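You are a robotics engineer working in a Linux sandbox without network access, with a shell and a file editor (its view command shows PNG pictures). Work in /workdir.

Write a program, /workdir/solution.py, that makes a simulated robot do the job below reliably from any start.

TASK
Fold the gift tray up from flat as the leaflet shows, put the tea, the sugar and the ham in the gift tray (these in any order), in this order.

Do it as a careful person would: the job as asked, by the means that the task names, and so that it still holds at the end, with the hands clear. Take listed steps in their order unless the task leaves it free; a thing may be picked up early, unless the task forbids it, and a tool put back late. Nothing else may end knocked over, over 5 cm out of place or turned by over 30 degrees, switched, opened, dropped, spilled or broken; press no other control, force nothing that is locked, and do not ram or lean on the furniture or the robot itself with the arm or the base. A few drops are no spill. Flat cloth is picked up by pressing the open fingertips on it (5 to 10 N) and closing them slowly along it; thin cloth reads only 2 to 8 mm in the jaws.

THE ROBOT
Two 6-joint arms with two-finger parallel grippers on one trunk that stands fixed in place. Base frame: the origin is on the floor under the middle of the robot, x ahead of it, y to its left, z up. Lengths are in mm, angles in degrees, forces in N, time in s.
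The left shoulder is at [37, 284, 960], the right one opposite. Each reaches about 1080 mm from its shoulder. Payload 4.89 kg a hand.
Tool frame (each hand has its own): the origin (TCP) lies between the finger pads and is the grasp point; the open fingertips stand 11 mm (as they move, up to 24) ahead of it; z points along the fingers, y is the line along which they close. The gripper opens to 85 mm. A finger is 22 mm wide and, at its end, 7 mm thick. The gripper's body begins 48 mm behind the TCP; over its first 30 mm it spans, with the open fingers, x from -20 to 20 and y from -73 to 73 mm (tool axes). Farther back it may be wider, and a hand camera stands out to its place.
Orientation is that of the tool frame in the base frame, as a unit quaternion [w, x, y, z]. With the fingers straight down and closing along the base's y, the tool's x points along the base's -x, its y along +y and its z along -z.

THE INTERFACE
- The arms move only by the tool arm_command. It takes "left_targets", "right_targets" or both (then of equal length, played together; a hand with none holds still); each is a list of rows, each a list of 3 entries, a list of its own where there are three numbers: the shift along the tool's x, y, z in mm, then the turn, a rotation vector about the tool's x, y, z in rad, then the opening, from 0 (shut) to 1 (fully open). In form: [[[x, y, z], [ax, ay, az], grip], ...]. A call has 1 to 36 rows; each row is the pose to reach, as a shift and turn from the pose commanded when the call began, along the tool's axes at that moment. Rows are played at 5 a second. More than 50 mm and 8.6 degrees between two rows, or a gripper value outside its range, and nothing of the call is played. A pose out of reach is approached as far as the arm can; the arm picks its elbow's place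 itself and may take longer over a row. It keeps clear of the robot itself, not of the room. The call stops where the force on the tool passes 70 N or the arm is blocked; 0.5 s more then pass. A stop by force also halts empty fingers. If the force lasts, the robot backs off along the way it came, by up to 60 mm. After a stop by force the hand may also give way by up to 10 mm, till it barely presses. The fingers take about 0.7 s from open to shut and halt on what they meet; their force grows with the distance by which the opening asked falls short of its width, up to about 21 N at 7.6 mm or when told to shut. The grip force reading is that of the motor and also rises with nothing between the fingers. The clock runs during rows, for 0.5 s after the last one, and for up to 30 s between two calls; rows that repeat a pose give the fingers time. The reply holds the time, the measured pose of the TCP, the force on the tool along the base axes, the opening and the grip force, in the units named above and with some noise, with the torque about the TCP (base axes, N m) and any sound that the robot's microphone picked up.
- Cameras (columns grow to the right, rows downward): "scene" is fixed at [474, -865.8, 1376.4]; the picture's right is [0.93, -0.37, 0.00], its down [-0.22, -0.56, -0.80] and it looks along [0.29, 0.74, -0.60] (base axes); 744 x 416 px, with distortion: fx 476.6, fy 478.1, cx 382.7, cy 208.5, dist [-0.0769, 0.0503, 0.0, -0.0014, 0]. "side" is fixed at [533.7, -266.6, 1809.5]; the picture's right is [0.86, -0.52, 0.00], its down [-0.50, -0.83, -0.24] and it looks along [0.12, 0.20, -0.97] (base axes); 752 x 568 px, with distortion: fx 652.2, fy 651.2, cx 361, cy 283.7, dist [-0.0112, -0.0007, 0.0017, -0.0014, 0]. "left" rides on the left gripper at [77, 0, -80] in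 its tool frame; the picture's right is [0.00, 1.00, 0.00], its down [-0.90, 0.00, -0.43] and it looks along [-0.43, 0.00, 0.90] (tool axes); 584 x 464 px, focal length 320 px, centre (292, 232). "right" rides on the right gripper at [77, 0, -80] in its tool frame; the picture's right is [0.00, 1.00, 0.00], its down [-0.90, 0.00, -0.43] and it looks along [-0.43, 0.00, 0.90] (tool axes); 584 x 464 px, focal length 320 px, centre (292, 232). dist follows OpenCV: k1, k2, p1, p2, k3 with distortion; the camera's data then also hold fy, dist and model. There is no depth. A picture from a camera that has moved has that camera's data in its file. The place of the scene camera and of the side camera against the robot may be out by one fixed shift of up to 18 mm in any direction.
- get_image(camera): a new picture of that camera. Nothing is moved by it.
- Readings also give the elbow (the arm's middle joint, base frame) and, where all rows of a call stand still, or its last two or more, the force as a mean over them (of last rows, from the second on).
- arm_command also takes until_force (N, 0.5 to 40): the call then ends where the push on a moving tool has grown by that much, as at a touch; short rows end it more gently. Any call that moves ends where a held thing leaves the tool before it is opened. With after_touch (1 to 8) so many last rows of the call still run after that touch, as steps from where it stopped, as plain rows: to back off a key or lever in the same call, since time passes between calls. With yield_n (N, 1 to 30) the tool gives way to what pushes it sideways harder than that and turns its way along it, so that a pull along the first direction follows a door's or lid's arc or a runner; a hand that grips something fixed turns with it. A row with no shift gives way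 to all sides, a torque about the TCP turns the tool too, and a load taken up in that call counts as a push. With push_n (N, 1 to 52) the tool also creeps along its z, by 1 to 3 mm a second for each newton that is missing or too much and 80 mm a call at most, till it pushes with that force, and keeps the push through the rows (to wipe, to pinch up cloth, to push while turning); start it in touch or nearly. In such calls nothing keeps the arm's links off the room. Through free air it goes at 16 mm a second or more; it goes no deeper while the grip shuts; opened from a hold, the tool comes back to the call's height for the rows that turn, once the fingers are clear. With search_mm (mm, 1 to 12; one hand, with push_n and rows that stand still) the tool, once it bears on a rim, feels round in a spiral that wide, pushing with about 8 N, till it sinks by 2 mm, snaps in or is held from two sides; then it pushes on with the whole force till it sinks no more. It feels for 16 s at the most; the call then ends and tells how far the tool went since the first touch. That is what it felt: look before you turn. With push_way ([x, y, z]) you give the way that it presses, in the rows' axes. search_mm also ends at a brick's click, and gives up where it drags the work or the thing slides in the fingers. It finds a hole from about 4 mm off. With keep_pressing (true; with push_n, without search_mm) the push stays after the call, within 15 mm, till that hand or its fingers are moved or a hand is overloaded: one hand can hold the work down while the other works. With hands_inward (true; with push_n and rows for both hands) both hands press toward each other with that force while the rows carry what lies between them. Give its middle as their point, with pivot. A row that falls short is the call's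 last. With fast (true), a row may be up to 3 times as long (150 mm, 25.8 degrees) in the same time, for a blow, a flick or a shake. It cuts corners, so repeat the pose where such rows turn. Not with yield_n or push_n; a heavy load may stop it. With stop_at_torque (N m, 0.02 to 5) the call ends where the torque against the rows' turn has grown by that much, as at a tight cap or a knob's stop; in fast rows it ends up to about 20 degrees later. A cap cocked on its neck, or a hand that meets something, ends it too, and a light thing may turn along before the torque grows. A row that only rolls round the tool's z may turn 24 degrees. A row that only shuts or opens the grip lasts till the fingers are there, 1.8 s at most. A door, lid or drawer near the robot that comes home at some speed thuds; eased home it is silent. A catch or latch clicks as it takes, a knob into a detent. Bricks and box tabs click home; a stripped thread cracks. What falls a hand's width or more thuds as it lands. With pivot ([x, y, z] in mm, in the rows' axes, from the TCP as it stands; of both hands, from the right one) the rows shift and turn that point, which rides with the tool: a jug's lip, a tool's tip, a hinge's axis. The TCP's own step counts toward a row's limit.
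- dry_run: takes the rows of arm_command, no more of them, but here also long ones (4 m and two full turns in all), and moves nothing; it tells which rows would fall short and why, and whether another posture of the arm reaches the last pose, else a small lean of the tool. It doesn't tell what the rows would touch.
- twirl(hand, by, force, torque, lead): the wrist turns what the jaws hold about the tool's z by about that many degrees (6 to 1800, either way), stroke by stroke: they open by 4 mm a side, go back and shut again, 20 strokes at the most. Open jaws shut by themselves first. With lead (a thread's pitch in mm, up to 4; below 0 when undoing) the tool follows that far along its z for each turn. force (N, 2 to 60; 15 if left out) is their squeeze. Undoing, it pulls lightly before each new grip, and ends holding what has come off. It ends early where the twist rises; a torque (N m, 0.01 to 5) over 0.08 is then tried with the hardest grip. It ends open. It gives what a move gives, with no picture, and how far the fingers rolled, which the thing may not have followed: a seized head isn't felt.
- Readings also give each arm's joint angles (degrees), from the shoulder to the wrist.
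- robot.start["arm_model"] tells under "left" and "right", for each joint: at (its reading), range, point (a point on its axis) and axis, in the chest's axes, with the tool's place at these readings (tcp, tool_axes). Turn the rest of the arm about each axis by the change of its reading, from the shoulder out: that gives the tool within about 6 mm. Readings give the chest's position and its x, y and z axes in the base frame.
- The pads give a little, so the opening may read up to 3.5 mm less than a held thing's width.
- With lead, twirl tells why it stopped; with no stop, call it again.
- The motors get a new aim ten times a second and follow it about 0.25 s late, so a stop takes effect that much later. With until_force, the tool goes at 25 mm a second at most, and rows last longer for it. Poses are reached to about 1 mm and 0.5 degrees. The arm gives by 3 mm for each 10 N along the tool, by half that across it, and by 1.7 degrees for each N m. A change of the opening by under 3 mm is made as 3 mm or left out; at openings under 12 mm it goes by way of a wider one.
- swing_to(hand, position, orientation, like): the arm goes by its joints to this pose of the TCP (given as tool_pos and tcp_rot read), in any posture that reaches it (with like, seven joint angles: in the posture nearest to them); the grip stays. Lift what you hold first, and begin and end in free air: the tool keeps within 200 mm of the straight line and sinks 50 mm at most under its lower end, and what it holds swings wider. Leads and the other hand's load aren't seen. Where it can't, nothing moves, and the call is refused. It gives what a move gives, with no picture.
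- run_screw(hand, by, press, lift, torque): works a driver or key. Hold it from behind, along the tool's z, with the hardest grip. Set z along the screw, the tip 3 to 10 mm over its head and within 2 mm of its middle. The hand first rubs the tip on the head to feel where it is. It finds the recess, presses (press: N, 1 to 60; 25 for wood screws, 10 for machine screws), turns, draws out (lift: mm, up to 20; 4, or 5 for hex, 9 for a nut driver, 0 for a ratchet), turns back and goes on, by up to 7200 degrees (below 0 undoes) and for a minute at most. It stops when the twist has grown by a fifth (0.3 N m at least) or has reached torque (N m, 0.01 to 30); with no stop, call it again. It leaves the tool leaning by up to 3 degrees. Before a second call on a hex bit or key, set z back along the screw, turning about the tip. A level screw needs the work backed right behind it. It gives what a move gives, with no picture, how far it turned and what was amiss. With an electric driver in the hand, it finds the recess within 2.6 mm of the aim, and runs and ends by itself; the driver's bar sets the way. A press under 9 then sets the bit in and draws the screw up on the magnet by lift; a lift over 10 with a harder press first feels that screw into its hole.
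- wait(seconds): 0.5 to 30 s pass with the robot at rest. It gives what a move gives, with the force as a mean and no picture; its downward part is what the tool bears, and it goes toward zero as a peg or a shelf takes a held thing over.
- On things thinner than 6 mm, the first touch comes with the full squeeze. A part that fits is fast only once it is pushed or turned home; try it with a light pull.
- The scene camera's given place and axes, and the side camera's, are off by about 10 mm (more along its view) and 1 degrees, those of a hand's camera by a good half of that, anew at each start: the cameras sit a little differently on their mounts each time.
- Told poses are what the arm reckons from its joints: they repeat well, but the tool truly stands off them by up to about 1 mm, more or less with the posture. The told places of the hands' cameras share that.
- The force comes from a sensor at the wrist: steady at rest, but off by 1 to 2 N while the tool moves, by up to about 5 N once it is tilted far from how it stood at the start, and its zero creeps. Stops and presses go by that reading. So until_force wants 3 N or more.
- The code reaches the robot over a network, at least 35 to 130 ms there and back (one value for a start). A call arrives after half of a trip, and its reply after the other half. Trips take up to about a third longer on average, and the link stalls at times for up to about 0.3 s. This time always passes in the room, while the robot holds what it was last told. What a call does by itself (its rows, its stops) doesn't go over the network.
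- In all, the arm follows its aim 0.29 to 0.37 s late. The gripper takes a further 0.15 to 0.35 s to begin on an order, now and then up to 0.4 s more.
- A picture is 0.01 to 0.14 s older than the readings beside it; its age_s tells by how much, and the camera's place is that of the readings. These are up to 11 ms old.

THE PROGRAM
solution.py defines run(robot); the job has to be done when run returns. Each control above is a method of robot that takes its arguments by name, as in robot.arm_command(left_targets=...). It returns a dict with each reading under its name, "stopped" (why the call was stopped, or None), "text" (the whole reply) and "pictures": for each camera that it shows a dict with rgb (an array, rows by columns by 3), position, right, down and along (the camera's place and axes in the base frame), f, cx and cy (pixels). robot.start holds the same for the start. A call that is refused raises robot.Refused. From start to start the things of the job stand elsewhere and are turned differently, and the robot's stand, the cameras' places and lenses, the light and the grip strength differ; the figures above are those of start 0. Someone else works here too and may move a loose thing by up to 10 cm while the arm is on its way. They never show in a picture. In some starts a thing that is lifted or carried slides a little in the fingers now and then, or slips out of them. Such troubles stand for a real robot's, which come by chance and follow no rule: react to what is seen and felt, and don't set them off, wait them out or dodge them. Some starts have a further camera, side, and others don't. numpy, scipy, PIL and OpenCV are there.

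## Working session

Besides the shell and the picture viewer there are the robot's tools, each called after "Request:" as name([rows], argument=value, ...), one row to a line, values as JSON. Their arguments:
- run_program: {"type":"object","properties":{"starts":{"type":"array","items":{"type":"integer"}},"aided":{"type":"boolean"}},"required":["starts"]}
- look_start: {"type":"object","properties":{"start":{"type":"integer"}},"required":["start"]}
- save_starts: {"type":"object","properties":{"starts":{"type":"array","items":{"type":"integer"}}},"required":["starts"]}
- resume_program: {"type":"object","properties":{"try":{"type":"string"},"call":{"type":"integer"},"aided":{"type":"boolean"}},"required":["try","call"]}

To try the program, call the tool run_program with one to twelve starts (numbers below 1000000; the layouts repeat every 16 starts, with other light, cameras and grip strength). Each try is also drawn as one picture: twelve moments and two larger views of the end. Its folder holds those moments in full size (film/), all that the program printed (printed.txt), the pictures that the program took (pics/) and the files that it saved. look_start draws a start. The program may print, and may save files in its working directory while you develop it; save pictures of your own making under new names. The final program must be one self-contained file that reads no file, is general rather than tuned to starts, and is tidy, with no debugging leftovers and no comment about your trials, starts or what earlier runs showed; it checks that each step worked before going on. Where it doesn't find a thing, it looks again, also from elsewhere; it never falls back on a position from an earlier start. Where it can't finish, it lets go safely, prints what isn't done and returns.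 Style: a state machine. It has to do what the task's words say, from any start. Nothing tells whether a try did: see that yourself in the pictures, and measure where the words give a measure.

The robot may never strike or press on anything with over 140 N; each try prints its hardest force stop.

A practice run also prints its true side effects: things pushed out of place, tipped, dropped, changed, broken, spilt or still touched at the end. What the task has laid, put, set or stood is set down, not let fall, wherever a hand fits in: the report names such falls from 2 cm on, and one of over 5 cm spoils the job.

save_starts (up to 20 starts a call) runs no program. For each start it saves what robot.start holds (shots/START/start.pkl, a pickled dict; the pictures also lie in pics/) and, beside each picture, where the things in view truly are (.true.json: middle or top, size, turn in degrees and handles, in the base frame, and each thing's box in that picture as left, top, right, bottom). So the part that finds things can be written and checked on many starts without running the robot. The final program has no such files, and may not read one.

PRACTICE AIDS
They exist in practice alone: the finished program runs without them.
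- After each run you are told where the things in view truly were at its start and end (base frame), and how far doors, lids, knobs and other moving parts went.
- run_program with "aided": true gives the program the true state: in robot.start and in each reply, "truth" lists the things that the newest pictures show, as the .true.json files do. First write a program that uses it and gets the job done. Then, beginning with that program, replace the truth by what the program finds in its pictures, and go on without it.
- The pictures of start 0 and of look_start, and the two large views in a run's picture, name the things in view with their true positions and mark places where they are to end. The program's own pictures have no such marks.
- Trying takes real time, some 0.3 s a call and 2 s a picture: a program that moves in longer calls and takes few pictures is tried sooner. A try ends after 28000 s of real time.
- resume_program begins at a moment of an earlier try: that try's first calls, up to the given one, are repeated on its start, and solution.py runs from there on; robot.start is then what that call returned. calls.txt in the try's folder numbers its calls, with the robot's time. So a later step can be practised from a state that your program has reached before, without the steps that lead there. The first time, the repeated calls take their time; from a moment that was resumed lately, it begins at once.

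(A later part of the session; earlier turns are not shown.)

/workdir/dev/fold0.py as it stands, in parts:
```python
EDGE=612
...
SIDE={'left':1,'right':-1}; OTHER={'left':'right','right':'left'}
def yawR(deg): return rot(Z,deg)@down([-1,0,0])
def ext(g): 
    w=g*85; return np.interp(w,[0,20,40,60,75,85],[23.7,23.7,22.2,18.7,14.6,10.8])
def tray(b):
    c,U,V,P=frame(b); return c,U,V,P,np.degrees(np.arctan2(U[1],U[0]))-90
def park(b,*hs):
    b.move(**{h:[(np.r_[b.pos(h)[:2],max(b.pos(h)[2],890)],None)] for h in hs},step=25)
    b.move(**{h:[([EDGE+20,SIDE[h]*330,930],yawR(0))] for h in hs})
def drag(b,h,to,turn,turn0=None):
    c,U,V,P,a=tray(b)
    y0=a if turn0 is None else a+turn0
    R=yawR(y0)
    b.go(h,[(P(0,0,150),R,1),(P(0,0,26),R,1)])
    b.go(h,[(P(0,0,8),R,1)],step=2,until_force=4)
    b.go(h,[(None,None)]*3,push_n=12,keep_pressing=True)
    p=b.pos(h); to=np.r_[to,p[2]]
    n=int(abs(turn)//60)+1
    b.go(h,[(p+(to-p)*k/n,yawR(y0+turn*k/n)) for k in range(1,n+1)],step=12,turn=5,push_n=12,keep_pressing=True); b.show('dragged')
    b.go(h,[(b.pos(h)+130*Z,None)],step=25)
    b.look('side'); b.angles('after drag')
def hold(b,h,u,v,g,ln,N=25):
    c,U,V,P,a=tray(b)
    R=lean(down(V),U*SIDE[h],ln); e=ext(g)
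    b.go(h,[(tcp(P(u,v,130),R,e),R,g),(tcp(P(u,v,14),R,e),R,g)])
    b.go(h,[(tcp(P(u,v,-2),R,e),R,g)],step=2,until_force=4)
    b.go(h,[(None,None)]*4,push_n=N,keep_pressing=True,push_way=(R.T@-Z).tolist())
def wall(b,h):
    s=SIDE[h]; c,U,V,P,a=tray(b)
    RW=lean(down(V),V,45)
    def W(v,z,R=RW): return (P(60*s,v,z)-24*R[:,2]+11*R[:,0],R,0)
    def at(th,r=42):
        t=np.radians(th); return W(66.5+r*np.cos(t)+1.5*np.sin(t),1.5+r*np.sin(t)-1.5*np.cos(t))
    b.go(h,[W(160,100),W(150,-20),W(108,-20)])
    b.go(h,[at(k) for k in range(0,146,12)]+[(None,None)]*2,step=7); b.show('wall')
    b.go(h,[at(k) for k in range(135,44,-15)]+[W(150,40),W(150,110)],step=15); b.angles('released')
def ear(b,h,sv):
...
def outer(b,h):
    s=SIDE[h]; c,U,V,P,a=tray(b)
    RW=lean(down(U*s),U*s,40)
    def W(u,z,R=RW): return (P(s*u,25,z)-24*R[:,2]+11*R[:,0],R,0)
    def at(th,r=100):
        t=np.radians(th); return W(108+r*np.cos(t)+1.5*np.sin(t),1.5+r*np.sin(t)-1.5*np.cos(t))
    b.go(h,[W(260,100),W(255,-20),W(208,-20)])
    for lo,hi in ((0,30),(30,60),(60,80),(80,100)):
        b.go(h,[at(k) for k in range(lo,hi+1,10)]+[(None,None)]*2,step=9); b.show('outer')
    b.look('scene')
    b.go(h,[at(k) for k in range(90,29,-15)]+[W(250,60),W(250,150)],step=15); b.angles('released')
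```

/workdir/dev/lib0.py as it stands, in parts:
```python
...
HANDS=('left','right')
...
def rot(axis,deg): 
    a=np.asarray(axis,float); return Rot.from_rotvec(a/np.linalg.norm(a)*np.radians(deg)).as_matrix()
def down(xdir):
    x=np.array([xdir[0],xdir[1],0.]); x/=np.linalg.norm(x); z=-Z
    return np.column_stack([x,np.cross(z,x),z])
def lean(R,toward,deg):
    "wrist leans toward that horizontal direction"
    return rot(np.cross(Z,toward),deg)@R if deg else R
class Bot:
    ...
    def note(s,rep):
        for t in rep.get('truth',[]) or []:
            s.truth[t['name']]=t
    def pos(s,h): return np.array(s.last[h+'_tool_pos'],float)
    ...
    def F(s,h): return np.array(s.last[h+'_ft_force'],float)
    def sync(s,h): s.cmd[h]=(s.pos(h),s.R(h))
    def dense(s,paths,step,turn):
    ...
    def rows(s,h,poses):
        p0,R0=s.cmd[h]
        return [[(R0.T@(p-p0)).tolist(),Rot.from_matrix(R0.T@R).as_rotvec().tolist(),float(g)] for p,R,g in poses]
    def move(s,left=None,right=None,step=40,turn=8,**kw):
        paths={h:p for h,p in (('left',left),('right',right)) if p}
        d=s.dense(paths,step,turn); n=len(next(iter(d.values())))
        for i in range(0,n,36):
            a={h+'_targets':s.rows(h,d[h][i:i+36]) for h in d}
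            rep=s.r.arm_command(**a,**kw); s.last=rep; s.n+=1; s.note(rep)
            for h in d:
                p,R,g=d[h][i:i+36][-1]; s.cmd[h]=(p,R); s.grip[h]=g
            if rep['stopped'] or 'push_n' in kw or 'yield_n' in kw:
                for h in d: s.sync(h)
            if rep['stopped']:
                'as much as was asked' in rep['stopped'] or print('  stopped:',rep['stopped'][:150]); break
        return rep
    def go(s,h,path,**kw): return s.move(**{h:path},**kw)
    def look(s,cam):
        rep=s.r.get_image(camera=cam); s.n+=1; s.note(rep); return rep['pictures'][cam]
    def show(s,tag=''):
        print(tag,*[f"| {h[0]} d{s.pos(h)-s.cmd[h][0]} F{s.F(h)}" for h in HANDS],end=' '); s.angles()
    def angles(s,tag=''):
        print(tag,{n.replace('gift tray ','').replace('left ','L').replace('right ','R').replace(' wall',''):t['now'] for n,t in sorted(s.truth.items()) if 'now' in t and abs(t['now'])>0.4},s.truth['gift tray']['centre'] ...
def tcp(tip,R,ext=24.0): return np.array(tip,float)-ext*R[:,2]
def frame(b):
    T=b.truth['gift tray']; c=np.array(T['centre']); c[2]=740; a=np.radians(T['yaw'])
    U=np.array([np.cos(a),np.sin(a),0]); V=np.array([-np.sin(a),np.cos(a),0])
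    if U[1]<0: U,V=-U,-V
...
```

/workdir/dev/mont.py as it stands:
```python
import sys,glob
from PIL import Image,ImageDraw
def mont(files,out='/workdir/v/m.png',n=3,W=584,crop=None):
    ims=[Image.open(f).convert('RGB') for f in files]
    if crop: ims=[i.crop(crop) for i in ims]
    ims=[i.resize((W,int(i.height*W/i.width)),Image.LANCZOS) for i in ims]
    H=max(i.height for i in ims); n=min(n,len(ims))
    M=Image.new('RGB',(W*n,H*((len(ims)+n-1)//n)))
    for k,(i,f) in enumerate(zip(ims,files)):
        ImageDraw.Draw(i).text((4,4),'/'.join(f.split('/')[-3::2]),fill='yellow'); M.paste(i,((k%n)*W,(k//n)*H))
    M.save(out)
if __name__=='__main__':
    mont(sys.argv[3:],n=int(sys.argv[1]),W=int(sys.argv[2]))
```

```bash
cd /workdir/dev; python3 - <<'E'
s=open('lib0.py').read()
old=s[s.index("    def move(s"):s.index("    def go(s")]
new='''    def move(s,left=None,right=None,step=40,turn=8,free=False,**kw):
        paths={h:p for h,p in (('left',left),('right',right)) if p}
        d=s.dense(paths,step,turn); n=len(next(iter(d.values())))
        i=0
        while i<n:
            a={h+'_targets':s.rows(h,d[h][i:i+36]) for h in d}
            rep=s.r.arm_command(**a,**kw); s.last=rep; s.n+=1; s.note(rep)
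            for h in d:
                p,R,g=d[h][i:i+36][-1]; s.cmd[h]=(p,R); s.grip[h]=g
            if rep['stopped'] or 'push_n' in kw or 'yield_n' in kw:
                for h in d: s.sync(h)
            if rep['stopped']:
                if 'held thing left' in rep['stopped']:
                    i+=int(rep['stopped'].split()[3])-1; continue
                'as much as was asked' in rep['stopped'] or print('  stopped:',rep['stopped'][:150]); break
            i+=36
        if free:
            for h in d:
                if np.linalg.norm(s.pos(h)-s.cmd[h][0])>1.5: s.sync(h)
        return rep
'''
s=s.replace(old,new)
open('lib0.py','w').write(s)
s=open('fold0.py').read()
s=s.replace("""    b.move(**{h:[(np.r_[b.pos(h)[:2],max(b.pos(h)[2],890)],None)] for h in hs},step=25)""","""    b.move(**{h:[(np.r_[b.pos(h)[:2],max(b.pos(h)[2],890)],None)] for h in hs},step=25,free=True)""")
s=s.replace("b.go(h,[(b.pos(h)+130*Z,None)],step=25)","b.go(h,[(b.pos(h)+130*Z,None)],step=25,free=True)")
s=s.replace("b.go(h,[W(160,100),W(150,-20),W(108,-20)])","b.go(h,[W(160,100),W(150,25)]); assert not b.go(h,[W(150,-20)],step=5,until_force=8)['stopped']; b.go(h,[W(108,-20)],step=15)")
s=s.replace("b.go(h,[W(260,100),W(255,-20),W(208,-20)])","b.go(h,[W(260,100),W(255,25)]); assert not b.go(h,[W(255,-20)],step=5,until_force=8)['stopped']; b.go(h,[W(208,-20)],step=15)")
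s=s.replace("def wall(b,h):","def wall(b,h,dwell=2):").replace("range(0,146,12)]+[(None,None)]*2","range(0,146,12)]+[(None,None)]*dwell")
s+='''
def carry(b,h,sv,to,turn,y0):
    "grip the long wall on side sv, turn by turn"
    c,U,V,P,a=tray(b); R=yawR(a+y0)
    b.go(h,[(P(0,sv*74,150),R,.55),(P(0,sv*74,50),R,.55)])
    b.go(h,[(None,None,0)]*2); b.show('gripped'); print(b.last[h+'_width'])
    c1=P(0,sv*7.5,0); arm=P(0,sv*74,50.5)-c1; to=np.r_[to,c1[2]]
    n=int(abs(turn)//6)+1
    b.go(h,[(c1+(to-c1)*k/n+rot(Z,turn*k/n)@arm,yawR(a+y0+turn*k/n)) for k in range(1,n+1)],step=15); b.show('turned')
    b.go(h,[(None,None,.5)]*2); b.go(h,[(b.pos(h)+100*Z,None)],free=True); b.look('side'); b.angles('after carry')
'''
open('fold0.py','w').write(s)
E
cat > e10.py <<'E'
def run(robot):
    b=Bot(robot); c,U,V,P,a=tray(b)
    park(b,'left','right')
    drag(b,'right',[EDGE+130,-50],-a)
    drag(b,'right',[EDGE+130,50],40)
    c,U,V,P,a=tray(b)
    drag(b,'right',[EDGE+130,0],-a)
    c,U,V,P,a=tray(b)
    drag(b,'right',[EDGE+85,-50],-a)
    hold(b,'right',-35,-20,1,0); wall(b,'left',40); park(b,'left','right')
    c,U,V,P,a=tray(b)
    carry(b,'right',1,[EDGE+85,0],180-a,-90)
    hold(b,'right',-35,0,1,0); wall(b,'left',2); park(b,'left','right'); b.look('side'); b.look('scene')
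    for h in ('left','right'):
        hold(b,OTHER[h],-45*SIDE[h],0,0,15)
        ear(b,h,1); ear(b,h,-1); park(b,'left','right')
    b.look('side'); b.look('scene')
    c,U,V,P,a=tray(b)
    carry(b,'right',-1,[EDGE+85,0],35-a,-90); hold(b,'right',-35,-10,0,15); outer(b,'left'); park(b,'left','right')
    c,U,V,P,a=tray(b)
    carry(b,'left',-1,[EDGE+85,0],-35-a,90); hold(b,'left',35,-10,0,15); outer(b,'right'); park(b,'left','right')
    c,U,V,P,a=tray(b)
    carry(b,'left',-1,[EDGE+130,0],-a,90); park(b,'left','right')
    b.look('side'); b.look('scene')
E
cat lib0.py fold0.py e10.py > ../solution.py
```

```text
(no output)
```

Request:
run_program(starts=[7], aided=true)

```text
start 7: the program ran to its end; ended at 301 s after 132 calls; force stops 0; side effects: none; picture: runs/012_start7/film.png
truly, at the start (base frame, mm): gift tray middle [773.0, 26.0, 741.0], turned -101.0 degrees; tea middle [889.0, 367.0, 750.0], turned 179.0 degrees; gift tray inside top [777.0, 25.0, 743.0], turned -101.0 degrees; sugar middle [723.0, -334.0, 750.0], turned 2.0 degrees; ham middle [810.0, -284.0, 751.0], turned -43.0 degrees; gift tray left front ear middle [707.0, 175.0, 741.0], turned to 0.0 degrees (shut 90.0, open 0.0); gift tray right front ear middle [656.0, -89.0, 741.0], turned to 0.0 degrees (shut 90.0, open 0.0); gift tray front wall middle [680.0, 44.0, 741.0], turned to 0.0 degrees (shut 90.0, open 0.0); gift tray left inner wall middle [810.0, 220.0, 741.0], turned to 0.0 degrees (shut 90.0, open 0.0); gift tray left wall top middle [804.0, 190.0, 741.0], turned to 0.0 degrees (shut 90.0, open 0.0); gift tray left outer wall middle [798.0, 159.0, 741.0], turned to 0.0 degrees (shut 90.0, open 0.0); gift tray right inner wall middle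 [736.0, -168.0, 741.0], turned to 0.0 degrees (shut 90.0, open 0.0); gift tray right wall top middle [741.0, -138.0, 741.0], turned to 0.0 degrees (shut 90.0, open 0.0); gift tray right outer wall middle [747.0, -108.0, 741.0], turned to 0.0 degrees (shut 90.0, open 0.0); gift tray left back ear middle [889.0, 141.0, 741.0], turned to 0.0 degrees (shut 90.0, open 0.0); gift tray right back ear middle [839.0, -124.0, 741.0], turned to 0.0 degrees (shut 90.0, open 0.0)
truly, at the end (base frame, mm): gift tray middle [743.0, -1.0, 741.0], turned 90.0 degrees; tea middle [889.0, 367.0, 750.0], turned 179.0 degrees; gift tray inside top [739.0, -1.0, 743.0], turned 90.0 degrees; sugar middle [723.0, -334.0, 750.0], turned 2.0 degrees; ham middle [810.0, -284.0, 751.0], turned -43.0 degrees; gift tray right inner wall middle [742.0, 176.0, 799.0], turned to 1.1 degrees (shut 90.0, open 0.0); gift tray left inner wall middle [744.0, -174.0, 802.0], turned to 1.3 degrees (shut 90.0, open 0.0); gift tray right wall top middle [742.0, 153.0, 779.0], turned to 1.0 degrees (shut 90.0, open 0.0); gift tray left wall top middle [744.0, -152.0, 781.0], turned to 1.2 degrees (shut 90.0, open 0.0); gift tray left back ear middle [692.0, -114.0, 777.0], turned to 73.2 degrees (shut 90.0, open 0.0); gift tray right back ear middle [691.0, 112.0, 777.0], turned to 74.7 degrees (shut 90.0, open 0.0); gift tray left outer wall middle [743.0, -129.0, 760.0], turned to 42.4 degrees (shut 90.0, open 0.0); gift tray right outer wall middle [742.0, 129.0, 759.0], turned to 39.3 degrees (shut 90.0, open 0.0); gift tray right front ear middle [786.0, 112.0, 773.0], turned to 75.1 degrees (shut 90.0, open 0.0); gift tray left front ear middle [786.0, -111.0, 773.0], turned to 78.6 degrees (shut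 90.0, open 0.0); gift tray back wall middle [665.0, -1.0, 767.0], turned to 65.5 degrees (shut 90.0, open 0.0)
truly, parts that move: gift tray left front ear turns from 90 (shut) to 0 (open) degrees: 0 at the start, -0.3 to 150.8 on the way, 78.6 at the end; gift tray right front ear turns from 90 (shut) to 0 (open) degrees: 0 at the start, -0.3 to 144.7 on the way, 75.1 at the end; gift tray front wall turns from 90 (shut) to 0 (open) degrees: 0 at the start, 0 to 134.3 on the way, 79.5 at the end; gift tray left inner wall turns from 90 (shut) to 0 (open) degrees: 0 at the start, 0 to 7.6 on the way, 1.3 at the end; gift tray left wall top turns from 90 (shut) to 0 (open) degrees: 0 at the start, 0 to 9.1 on the way, 1.2 at the end; gift tray left outer wall turns from 90 (shut) to 0 (open) degrees: 0 at the start, 0 to 93 on the way, 42.4 at the end; gift tray right inner wall turns from 90 (shut) to 0 (open) degrees: 0 at the start, 0 to 7.6 on the way, 1.1 at the end; gift tray right wall top turns from 90 (shut) to 0 (open) degrees: 0 at the start, 0 to 9.1 on the way, 1 at the end
ear': 75.1, 'Rinner': 1.2, 'Router': 39.8, 'Rwall top': 1.1} [699.0, 1.0, 741.0] 55.0 0
outer | l d[ 0.3 -0.1  0. ] F[-5.9  2.7 24.7] | r d[ 0.5 -0.6 -0.7] F[-0.1  0.1 -3.2]  {'back': 65.7, 'front': 79.5, 'Lback ear': 73.0, 'Lfront ear': 78.3, 'Linner': 7.1, 'Louter': 25.2, 'Lwall top': 8.1, 'Rback ear': 74.8, 'Rfront ear': 75.0, 'Rinner': 1.2, 'Router': 39.8, 'Rwall top': 1.1} [699.0, 0.0, 741.0] 55.0 0
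outer | l d[ 0.3 -0.1  0. ] F[-5.9  2.8 24.3] | r d[ 0.2 -0.9 -1. ] F[-0.9  0.  -3.7]  {'back': 65.7, 'front': 78.6, 'Lback ear': 73.0, 'Lfront ear': 79.3, 'Linner': 6.9, 'Louter': 53.7, 'Lwall top': 7.9, 'Rback ear': 74.8, 'Rfront ear': 75.0, 'Rinner': 1.2, 'Router': 39.8, 'Rwall top': 1.1} [699.0, 0.0, 741.0] 55.0 0
outer | l d[ 0.4 -0.1  0. ] F[-5.3  2.5 24.3] | r d[ 0.  -0.4 -0.5] F[-0.6 -0.9 -1.9]  {'back': 65.6, 'front': 76.6, 'Lback ear': 82.1, 'Lfront ear': 85.0, 'Linner': 6.8, 'Louter': 74.2, 'Lwall top': 7.7, 'Rback ear': 74.8, 'Rfront ear': 75.0, 'Rinner': 1.2, 'Router': 39.8, 'Rwall top': 1.1} [699.0, 0.0, 741.0] 55.0 0
outer | l d[ 0.4 -0.1  0. ] F[-5.5  2.8 24.4] | r d[-0.3 -0.8 -0.5] F[-1.1 -1.  -2.6]  {'back': 65.6, 'front': 76.5, 'Lback ear': 96.7, 'Lfront ear': 102.4, 'Linner': 7.6, 'Louter': 93.0, 'Lwall top': 9.1, 'Rback ear': 74.8, 'Rfront ear': 75.0, 'Rinner': 1.2, 'Router': 39.8, 'Rwall top': 1.1} [699.0, 0.0, 741.0] 55.0 0
released {'back': 65.6, 'front': 76.5, 'Lback ear': 73.5, 'Lfront ear': 78.5, 'Linner': 1.4, 'Louter': 45.5, 'Lwall top': 9.1, 'Rback ear': 74.8, 'Rfront ear': 75.0, 'Rinner': 1.2, 'Router': 39.8, 'Rwall top': 1.1} [699.0, 0.0, 741.0] 55.0 0
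gripped | l d[ 0.2 -0.4  0.6] F[0.2 0.  1.7] | r d[-0.3 -0.1  0.5] F[-0.2  0.1  0. ]  {'back': 65.5, 'front': 89.5, 'Lback ear': 73.4, 'Lfront ear': 86.1, 'Linner': 1.4, 'Louter': 43.2, 'Lwall top': 1.3, 'Rback ear': 74.7, 'Rfront ear': 85.7, 'Rinner': 1.2, 'Router': 39.5, 'Rwall top': 1.0} [705.0, -4.0, 741.0] 55.0 0
2.8
turned | l d[0.2 0.  0.1] F[ 0.  -0.3  0. ] | r d[-0.2 -0.1  0.5] F[-0.4  0.2 -0.1]  {'back': 65.5, 'front': 89.9, 'Lback ear': 73.2, 'Lfront ear': 86.4, 'Linner': 1.3, 'Louter': 42.4, 'Lwall top': 1.2, 'Rback ear': 74.7, 'Rfront ear': 86.1, 'Rinner': 1.2, 'Router': 39.3, 'Rwall top': 1.0} [743.0, -1.0, 742.0] 90.0 0
after carry {'back': 65.5, 'front': 79.5, 'Lback ear': 73.2, 'Lfront ear': 78.6, 'Linner': 1.3, 'Louter': 42.4, 'Lwall top': 1.2, 'Rback ear': 74.7, 'Rfront ear': 75.1, 'Rinner': 1.2, 'Router': 39.3, 'Rwall top': 1.0} [743.0, -1.0, 741.0] 90.0 0
```

```bash
cd /workdir; head -36 runs/012_start7/printed.txt | sed "s/'//g" | cut -c1-250; ls runs/012_start7/pics/*scene.png; tail -3 runs/012_start7/calls.txt; python3 -c "
import glob,sys; sys.path.insert(0,'dev')
from mont import mont
f=sorted(glob.glob('runs/012_start7/pics/*scene.png'))[-4:]
mont(f,n=2,W=800,crop=(250,50,620,350))"
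```

```text
dragged | l d[-0.3  0.2  0. ] F[ 0.  -0.1  0.1] | r d[0. 0. 0.] F[ 1.6  3.5 11.2]  {} [742.0, -39.0, 741.0] -95.0 0
after drag {} [741.0, -41.0, 741.0] -95.0 0
dragged | l d[-0.4  0.2  0. ] F[-0.2  0.2  0.2] | r d[0. 0. 0.] F[-0.6 -4.4 10.9]  {} [758.0, 37.0, 741.0] -83.0 0
after drag {} [758.0, 37.0, 741.0] -83.0 0
dragged | l d[-0.3  0.1  0. ] F[-0.6 -0.3 -0.1] | r d[0. 0. 0.] F[1.8 4.  9.5]  {} [745.0, 8.0, 741.0] -87.0 0
after drag {} [744.0, 7.0, 741.0] -87.0 0
dragged | l d[-0.3  0.2 -0.1] F[-0.4 -0.1 -0.1] | r d[0. 0. 0.] F[ 1.9  4.6 13.1]  {} [700.0, -41.0, 741.0] -89.0 0
after drag {} [699.0, -43.0, 741.0] -89.0 0
wall | l d[-0.6 -0.1  6.2] F[-3.9 -1.   6. ] | r d[2.  0.4 0.3] F[-2.  -0.7 23.5]  {front: 134.3} [701.0, -42.0, 741.0] -89.0 0
released {front: 79.1} [701.0, -42.0, 741.0] -89.0 0
gripped | l d[-0.2  0.2  0.4] F[-0.1 -0.3 -0.5] | r d[-0.3 -0.1 -0.7] F[0.3 0.1 0.5]  {front: 89.7} [694.0, -42.0, 742.0] -89.0 0
2.8
turned | l d[-0.2  0.2  0.4] F[-0.2 -0.4 -0.3] | r d[-0.4  0.5 -0.7] F[ 0.2  0.  -0.3]  {front: 89.9} [697.0, 0.0, 742.0] 90.0 0
after carry {front: 79.2} [696.0, 0.0, 741.0] 90.0 0
wall | l d[-0.  -0.1  6.1] F[-4.1 -0.9  5.5] | r d[ 1.7  0.6 -0.2] F[-1.9 -0.5 23.3]  {back: 134.1, front: 79.1} [699.0, 1.0, 741.0] 89.0 0
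released {back: 69.3, front: 79.1} [699.0, 1.0, 741.0] 89.0 0
ear | l d[-0.4  0.   1.7] F[0.4 0.8 0.3] | r d[0.2 0.  0. ] F[-6.6 -2.5 24.8]  {back: 66.1, front: 79.1, Rback ear: 143.8} [698.0, 1.0, 741.0] 90.0 0
released {back: 64.9, front: 79.1, Rback ear: 75.2} [698.0, 1.0, 741.0] 90.0 0
ear | l d[-0.4 -0.1  2.1] F[-0.9  0.6 -0.4] | r d[0.3 0.1 0. ] F[-6.  -2.3 24.8]  {back: 64.9, front: 74.5, Rback ear: 75.2, Rfront ear: 144.7} [699.0, 1.0, 741.0] 90.0 0
released {back: 64.9, front: 73.5, Rback ear: 75.2, Rfront ear: 75.0} [699.0, 1.0, 741.0] 90.0 0
ear | l d[0.1 0.  0. ] F[-6.1  2.3 25.1] | r d[ 0.8 -0.   1.1] F[ 0.4 -0.9 -0.5]  {back: 66.3, front: 73.5, Lback ear: 141.8, Rback ear: 75.2, Rfront ear: 75.0} [699.0, 0.0, 741.0] 90.0 0
released {back: 65.9, front: 73.5, Lback ear: 73.5, Rback ear: 75.2, Rfront ear: 75.0} [699.0, 0.0, 741.0] 90.0 0
ear | l d[ 0.3 -0.1  0. ] F[-5.6  2.  24.7] | r d[ 0.9 -0.2  0.1] F[-1.1 -0.7  0. ]  {back: 65.9, front: 75.0, Lback ear: 73.5, Lfront ear: 150.8, Rback ear: 75.2, Rfront ear: 75.0} [699.0, 0.0, 741.0] 90.0 0
released {back: 65.9, front: 73.3, Lback ear: 73.5, Lfront ear: 78.5, Rback ear: 75.2, Rfront ear: 75.0} [699.0, 0.0, 741.0] 90.0 0
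gripped | l d[ 0.4 -0.5  0.1] F[-0.1 -0.1 -0.3] | r d[-0.3  0.4  2.1] F[-0.2  0.2  2.4]  {back: 65.9, front: 90.0, Lback ear: 73.4, Lfront ear: 78.4, Rback ear: 75.1, Rfront ear: 74.9} [707.0, 0.0, 741.0] 90.0 0
2.8
turned | l d[ 0.5 -0.5  0.1] F[ 0.1  0.  -0.3] | r d[-0.5  0.3  1.4] F[ 0.5 -0.4 -0.1]  {back: 65.8, front: 89.7, Lback ear: 73.2, Lfront ear: 78.4, Rback ear: 75.0, Rfront ear: 74.9} [697.0, 0.0, 742.0] 125.0 0
after carry {back: 65.8, front: 79.5, Lback ear: 73.2, Lfront ear: 78.4, Rback ear: 75.0, Rfront ear: 74.9} [697.0, -1.0, 741.0] 125.0 0
outer | l d[-0.1 -0.8  0.6] F[-1.3  2.1 -0.7] | r d[0.2 0.  0. ] F[-6.8 -2.5 24.3]  {back: 65.8, front: 79.5, Lback ear: 73.2, Lfront ear: 78.4, Rback ear: 75.0, Rfront ear: 74.9, Rinner: 7.2, Router: 25.7, Rwall top: 8.2} [697.0, 0.0, 741.0] 125.0 0
outer | l d[ 1.  -1.1  0.9] F[-1.1  1.9 -1. ] | r d[0.3 0.  0. ] F[-6.7 -2.5 24.1]  {back: 65.8, front: 76.6, Lback ear: 73.2, Lfront ear: 78.4, Rback ear: 75.0, Rfront ear: 78.3, Rinner: 6.9, Router: 54.7, Rwall top: 7.8} [697.0, 0.0, 741.0] 125.0 0
outer | l d[ 0.4 -0.7  0.6] F[-1.2  1.3 -0.6] | r d[0.3 0.  0. ] F[-6.6 -2.5 24.1]  {back: 65.7, front: 75.1, Lback ear: 73.2, Lfront ear: 78.4, Rback ear: 82.4, Rfront ear: 84.7, Rinner: 6.5, Router: 74.6, Rwall top: 7.4} [697.0, 0.0, 741.0] 125.0 0
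outer | l d[ 0.7 -0.5  0.5] F[-1.7  2.1 -0.7] | r d[0.4 0.1 0. ] F[-6.2 -2.3 24.1]  {back: 65.7, front: 75.1, Lback ear: 73.2, Lfront ear: 78.4, Rback ear: 96.9, Rfront ear: 101.4, Rinner: 7.6, Router: 93.1, Rwall top: 9.1} [697.0, 0.0, 741.0] 125.0 
released {back: 65.7, front: 75.1, Lback ear: 73.2, Lfront ear: 78.4, Rback ear: 75.2, Rfront ear: 75.0, Rinner: 1.4, Router: 45.5, Rwall top: 9.1} [697.0, 0.0, 741.0] 125.0 0
gripped | l d[ 0.5 -0.8  1.4] F[-0.4 -0.7  2.7] | r d[ 1.2 -0.2 -1.3] F[0.1 0.5 0. ]  {back: 65.7, front: 89.6, Lback ear: 73.1, Lfront ear: 78.3, Rback ear: 75.1, Rfront ear: 86.0, Rinner: 1.3, Router: 41.2, Rwall top: 1.3} [703.0, 3.0, 741.0] 125.0
2.8
turned | l d[ 0.7 -0.5  0.9] F[-0.1  0.2  0. ] | r d[ 1.3 -0.2 -1.4] F[0.  0.3 0.2]  {back: 65.7, front: 89.7, Lback ear: 73.0, Lfront ear: 78.3, Rback ear: 74.8, Rfront ear: 86.0, Rinner: 1.2, Router: 39.8, Rwall top: 1.1} [699.0, 0.0, 742.0] 55.0 0
runs/012_start7/pics/000_scene.png
runs/012_start7/pics/076_scene.png
runs/012_start7/pics/106_scene.png
runs/012_start7/pics/126_scene.png
runs/012_start7/pics/149_scene.png
runs/012_start7/pics/163_scene.png
130 300.9 s arm_command
131 301.0 s get_image
132 301.1 s get_image
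```

View /workdir/v/m.png

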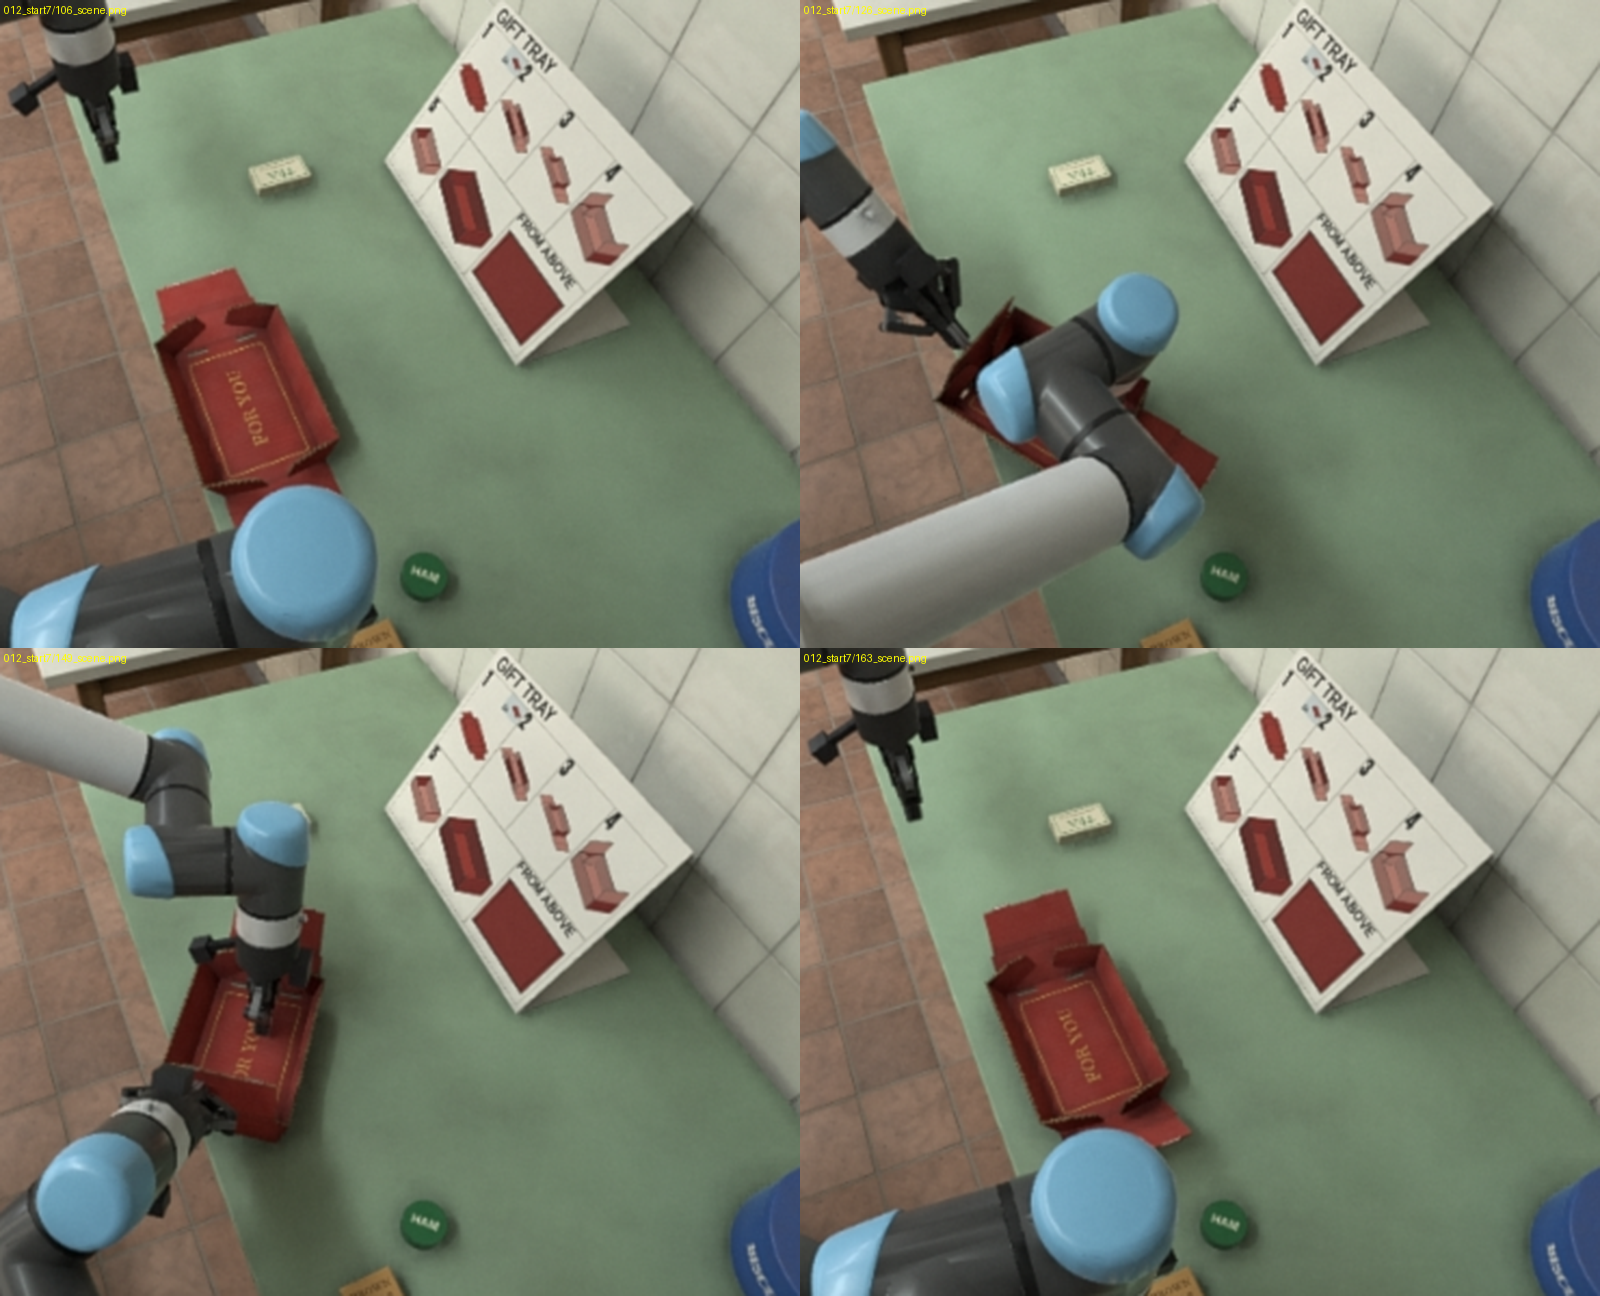

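```bash
cd /workdir/dev; python3 - <<'E'
s=open('lib0.py').read()
i=s.index("    def angles(s"); j=s.index("def tcp(")
s=s[:i]+'''    def angles(s,tag=''):
        g=lambda n:('%.0f'%s.truth['gift tray '+n]['now']) if 'gift tray '+n in s.truth else '?'
        T=s.truth['gift tray']
        print(tag,'walls b/f',g('back wall'),g('front wall'),*[f"| {e[0]} ears {g(e+' back ear')} {g(e+' front ear')} o/t/i {g(e+' outer wall')} {g(e+' wall top')} {g(e+' inner wall')}" for e in HANDS],'|',*['%.0f'%v for v in T['centre']],T['yaw'],T['tilt'] or '',[l for l in s.last['text'].split('\\n') if 'sound' in l or 'click' in l] or '')
'''+s[j:]
s=s.replace("""print(tag,*[f"| {h[0]} d{s.pos(h)-s.cmd[h][0]} F{s.F(h)}" for h in HANDS],end=' '); s.angles()""","""print(tag,*[f"{h[0]}F{s.F(h)}" for h in HANDS],end=' '); s.angles()""")
open('lib0.py','w').write(s)
E
cat > e11.py <<'E'
def roll(b,h):
    s=SIDE[h]; c,U,V,P,a=tray(b); R=down(V); o=OTHER[h]
    def Q(u,z,w):   # inner finger's pad plane at u, tip height z, opening w
        return (P(s*(u+w/2),0,z+ext(w/85)),R,w/85)
    w=70
    b.go(h,[Q(235,150,w),Q(235,55,w)])
    b.go(h,[Q(108+117*np.cos(t)+12,117*np.sin(t)-15,w) for t in np.radians([40,50,60,70,80,90])],step=10); b.show('up')
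    for ang in (100,115,130,145,160,175):
        t=np.radians(ang); b.go(h,[Q(100+40*np.cos(t)+5+2*np.sin(t),58+40*np.sin(t)-2*np.cos(t),w)]*2,step=6); b.show(f'over {ang}')
    b.look('scene'); b.look(h)
    for u,z,w in ((65,55,65),(66,47,55),(70,40,48),(75,33,40),(82,27,30),(89,22,22),(95,18,14),(99,18,0)):
        b.go(h,[Q(u,z,w)]*3,step=4); b.show(f'down {u} {z} w{b.last[h+"_width"]}')
    b.look('scene'); b.look(h)
    b.go(h,[Q(90,18,30)]*3); b.show('opened')
    b.go(h,[Q(90,130,30)],step=20,free=True); b.show('up')
def run(robot):
    b=Bot(robot); b.look('side')
    hold(b,'right',-45,0,0,15); roll(b,'left'); park(b,'left','right'); b.look('side'); b.look('scene'); b.angles()
E
cat lib0.py fold0.py e11.py > ../solution.py
```

```text
(no output)
```

Request:
resume_program(try="012_start7", call=132, aided=true)

```text
start 7: the program ran to its end; ended at 346 s after 31 calls; force stops 0; side effects: none; picture: runs/013_start7/film.png
truly, at the start (base frame, mm): gift tray middle [773.0, 26.0, 741.0], turned -101.0 degrees; tea middle [889.0, 367.0, 750.0], turned 179.0 degrees; gift tray inside top [777.0, 25.0, 743.0], turned -101.0 degrees; sugar middle [723.0, -334.0, 750.0], turned 2.0 degrees; ham middle [810.0, -284.0, 751.0], turned -43.0 degrees; gift tray left front ear middle [707.0, 175.0, 741.0], turned to 0.0 degrees (shut 90.0, open 0.0); gift tray right front ear middle [656.0, -89.0, 741.0], turned to 0.0 degrees (shut 90.0, open 0.0); gift tray front wall middle [680.0, 44.0, 741.0], turned to 0.0 degrees (shut 90.0, open 0.0); gift tray left inner wall middle [810.0, 220.0, 741.0], turned to 0.0 degrees (shut 90.0, open 0.0); gift tray left wall top middle [804.0, 190.0, 741.0], turned to 0.0 degrees (shut 90.0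, open 0.0); gift tray left outer wall middle [798.0, 159.0, 741.0], turned to 0.0 degrees (shut 90.0, open 0.0); gift tray right inner wall middle [736.0, -168.0, 741.0], turned to 0.0 degrees (shut 90.0, open 0.0); gift tray right wall top middle [741.0, -138.0, 741.0], turned to 0.0 degrees (shut 90.0, open 0.0); gift tray right outer wall middle [747.0, -108.0, 741.0], turned to 0.0 degrees (shut 90.0, open 0.0); gift tray left back ear middle [889.0, 141.0, 741.0], turned to 0.0 degrees (shut 90.0, open 0.0); gift tray right back ear middle [839.0, -124.0, 741.0], turned to 0.0 degrees (shut 90.0, open 0.0)
truly, at the end (base frame, mm): gift tray middle [743.0, -1.0, 741.0], turned 90.0 degrees; tea middle [889.0, 367.0, 750.0], turned 179.0 degrees; gift tray inside top [739.0, -1.0, 743.0], turned 90.0 degrees; sugar middle [723.0, -334.0, 750.0], turned 2.0 degrees; ham middle [810.0, -284.0, 751.0], turned -43.0 degrees; gift tray left inner wall middle [744.0, -174.0, 802.0], turned to 1.2 degrees (shut 90.0, open 0.0); gift tray right inner wall middle [743.0, 127.0, 817.0], turned to 46.3 degrees (shut 90.0, open 0.0); gift tray left wall top middle [744.0, -152.0, 781.0], turned to 1.2 degrees (shut 90.0, open 0.0); gift tray right wall top middle [742.0, 140.0, 790.0], turned to 19.4 degrees (shut 90.0, open 0.0); gift tray left back ear middle [694.0, -114.0, 776.0], turned to 73.2 degrees (shut 90.0, open 0.0); gift tray right back ear middle [693.0, 112.0, 776.0], turned to 75.2 degrees (shut 90.0, open 0.0); gift tray left outer wall middle [744.0, -129.0, 760.0], turned to 42.4 degrees (shut 90.0, open 0.0); gift tray right outer wall middle [743.0, 123.0, 764.0], turned to 55.4 degrees (shut 90.0, open 0.0); gift tray right front ear middle [791.0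, 112.0, 776.0], turned to 75.0 degrees (shut 90.0, open 0.0); gift tray left front ear middle [792.0, -111.0, 776.0], turned to 78.4 degrees (shut 90.0, open 0.0); gift tray back wall middle [667.0, -1.0, 767.0], turned to 68.6 degrees (shut 90.0, open 0.0)
truly, parts that move: gift tray left front ear turns from 90 (shut) to 0 (open) degrees: 0 at the start, -0.3 to 150.8 on the way, 78.4 at the end; gift tray right front ear turns from 90 (shut) to 0 (open) degrees: 0 at the start, -0.3 to 144.7 on the way, 75 at the end; gift tray front wall turns from 90 (shut) to 0 (open) degrees: 0 at the start, 0 to 134.3 on the way, 70.7 at the end; gift tray left inner wall turns from 90 (shut) to 0 (open) degrees: 0 at the start, 0 to 7.6 on the way, 1.2 at the end; gift tray left wall top turns from 90 (shut) to 0 (open) degrees: 0 at the start, 0 to 9.1 on the way, 1.2 at the end; gift tray left outer wall turns from 90 (shut) to 0 (open) degrees: 0 at the start, 0 to 93 on the way, 42.4 at the end; gift tray right inner wall turns from 90 (shut) to 0 (open) degrees: 0 at the start, 0 to 85.2 on the way, 46.3 at the end; gift tray right wall top turns from 90 (shut) to 0 (open) degrees: 0 at the start, 0 to 43.2 on the way, 19.4 at the end
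 66 75 | l ears 73 78 o/t/i 42 1 1 | r ears 89 89 o/t/i 88 4 4 | 743 -1 741 90.0  
over 100 lF[-0.4  1.7  0. ] rF[-7.4 -1.9 26. ]  walls b/f 66 75 | l ears 73 78 o/t/i 42 1 1 | r ears 98 103 o/t/i 94 10 9 | 743 -1 741 90.0  
over 115 lF[ 0.   2.3 -0.1] rF[-7.2 -1.9 26. ]  walls b/f 66 75 | l ears 73 78 o/t/i 42 1 1 | r ears 102 111 o/t/i 95 14 12 | 743 -1 741 90.0  
over 130 lF[1.3 2.1 1.3] rF[-7.2 -2.  25.8]  walls b/f 66 74 | l ears 73 78 o/t/i 42 1 1 | r ears 106 115 o/t/i 96 20 14 | 743 -1 741 90.0  
over 145 lF[0.8 1.2 2.6] rF[-7.1 -1.8 25.7]  walls b/f 66 72 | l ears 73 78 o/t/i 42 1 1 | r ears 109 115 o/t/i 97 30 14 | 743 -1 741 90.0  
over 160 lF[0.4 0.2 3.9] rF[-6.9 -1.9 25.6]  walls b/f 67 71 | l ears 73 78 o/t/i 42 1 1 | r ears 115 114 o/t/i 97 43 14 | 743 -1 741 90.0  
over 175 lF[-0.2 -1.8  7.8] rF[-6.6 -1.7 25.3]  walls b/f 68 71 | l ears 73 78 o/t/i 42 1 1 | r ears 117 114 o/t/i 97 39 29 | 743 -1 741 90.0  
down 65 55 w68.4 lF[ 0.5 -5.  11.3] rF[-6.3 -1.6 25.3]  walls b/f 67 70 | l ears 73 78 o/t/i 42 1 1 | r ears 111 106 o/t/i 94 28 51 | 743 -1 741 90.0  
down 66 47 w59.2 lF[-0.1 -0.5  5.6] rF[-6.7 -1.4 25.6]  walls b/f 66 70 | l ears 73 78 o/t/i 42 1 1 | r ears 94 87 o/t/i 83 31 53 | 743 -1 741 90.0  
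down 70 40 w53.6 lF[ 0.1 -0.7  6.9] rF[-6.4 -1.6 25.1]  walls b/f 66 71 | l ears 73 78 o/t/i 42 1 1 | r ears 99 90 o/t/i 86 30 52 | 743 0 741 90.0  
down 75 33 w47.6 lF[-1.4  0.7 11.7] rF[-5.9 -1.3 25.1]  walls b/f 66 71 | l ears 73 78 o/t/i 42 1 1 | r ears 101 93 o/t/i 89 28 53 | 743 0 741 90.0  
down 82 27 w46.8 lF[-2.8  0.5 17.6] rF[-5.4 -1.4 24.8]  walls b/f 66 71 | l ears 73 78 o/t/i 42 1 1 | r ears 98 89 o/t/i 88 21 63 | 743 0 741 90.0  
down 89 22 w47.2 lF[-2.8 -2.6 19.7] rF[-5.1 -1.3 24.8]  walls b/f 67 71 | l ears 73 78 o/t/i 42 1 1 | r ears 96 88 o/t/i 87 12 76 | 743 0 741 90.0  
down 95 18 w47.2 lF[-2.  -5.3 23.7] rF[-5.1 -0.9 24.5]  walls b/f 67 71 | l ears 73 78 o/t/i 42 1 1 | r ears 94 88 o/t/i 85 9 81 | 743 0 741 90.0  
down 99 18 w48.0 lF[-1.9 -2.3 19.2] rF[-5.3 -0.9 24.9]  walls b/f 68 71 | l ears 73 78 o/t/i 42 1 1 | r ears 97 88 o/t/i 87 9 82 | 743 0 741 90.0  
opened lF[-1.4 -7.5 19.4] rF[-5.  -0.9 24.6]  walls b/f 69 71 | l ears 73 78 o/t/i 42 1 1 | r ears 91 87 o/t/i 84 9 85 | 743 0 741 90.0  
up lF[-0.4 -0.2 -0.4] rF[-6.  -1.8 25.4]  walls b/f 69 71 | l ears 73 78 o/t/i 42 1 1 | r ears 75 75 o/t/i 74 19 46 | 743 -1 741 90.0  
 walls b/f 69 71 | l ears 73 78 o/t/i 42 1 1 | r ears 75 75 o/t/i 55 19 46 | 743 -1 741 90.0
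```

```bash
cd /workdir/dev; cat > e12.py <<'E'
def walltest(b,h,plan):
    s=SIDE[h]; c,U,V,P,a=tray(b)
    RW=lean(down(V),V,45)
    def W(v,z,R=RW): return (P(60*s,v,z)-24*R[:,2]+11*R[:,0],R,0)
    def at(th,r=42):
        t=np.radians(th); return W(66.5+r*np.cos(t)+1.5*np.sin(t),1.5+r*np.sin(t)-1.5*np.cos(t))
    b.go(h,[W(160,100),W(150,25)]); assert not b.go(h,[W(150,-20)],step=5,until_force=8)['stopped']; b.go(h,[W(108,-20)],step=15)
    b.go(h,[at(k) for k in range(0,50,12)],step=7)
    for top,dw in plan:
        b.go(h,[at(k) for k in np.linspace(50,top,9)]+[(None,None)]*2,step=7); b.show(f'wall {top}')
        for t in dw: b.last=b.r.wait(seconds=t); b.note(b.last)
        b.show(f'  after {dw}')
        b.go(h,[at(k) for k in range(135,44,-15)],step=15); b.angles('  released')
    b.last=b.r.wait(seconds=30); b.note(b.last); b.angles('30 s later')
    b.go(h,[W(150,40),W(150,110)],step=15)
def run(robot):
    b=Bot(robot); c,U,V,P,a=tray(b)
    park(b,'left','right')
    drag(b,'right',[EDGE+85,-50],-a)
    hold(b,'right',-35,-20,1,0); walltest(b,'left',[(146,[2]),(146,[5]),(146,[10]),(146,[30]),(146,[30,30])]); park(b,'left','right')
    c,U,V,P,a=tray(b)
    carry(b,'right',1,[EDGE+85,0],180-a,-90)
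    hold(b,'right',-35,0,1,0); walltest(b,'left',[(160,[]),(175,[]),(175,[10])]); park(b,'left','right')
E
cat lib0.py fold0.py e12.py > ../solution.py
```

```text
(no output)
```

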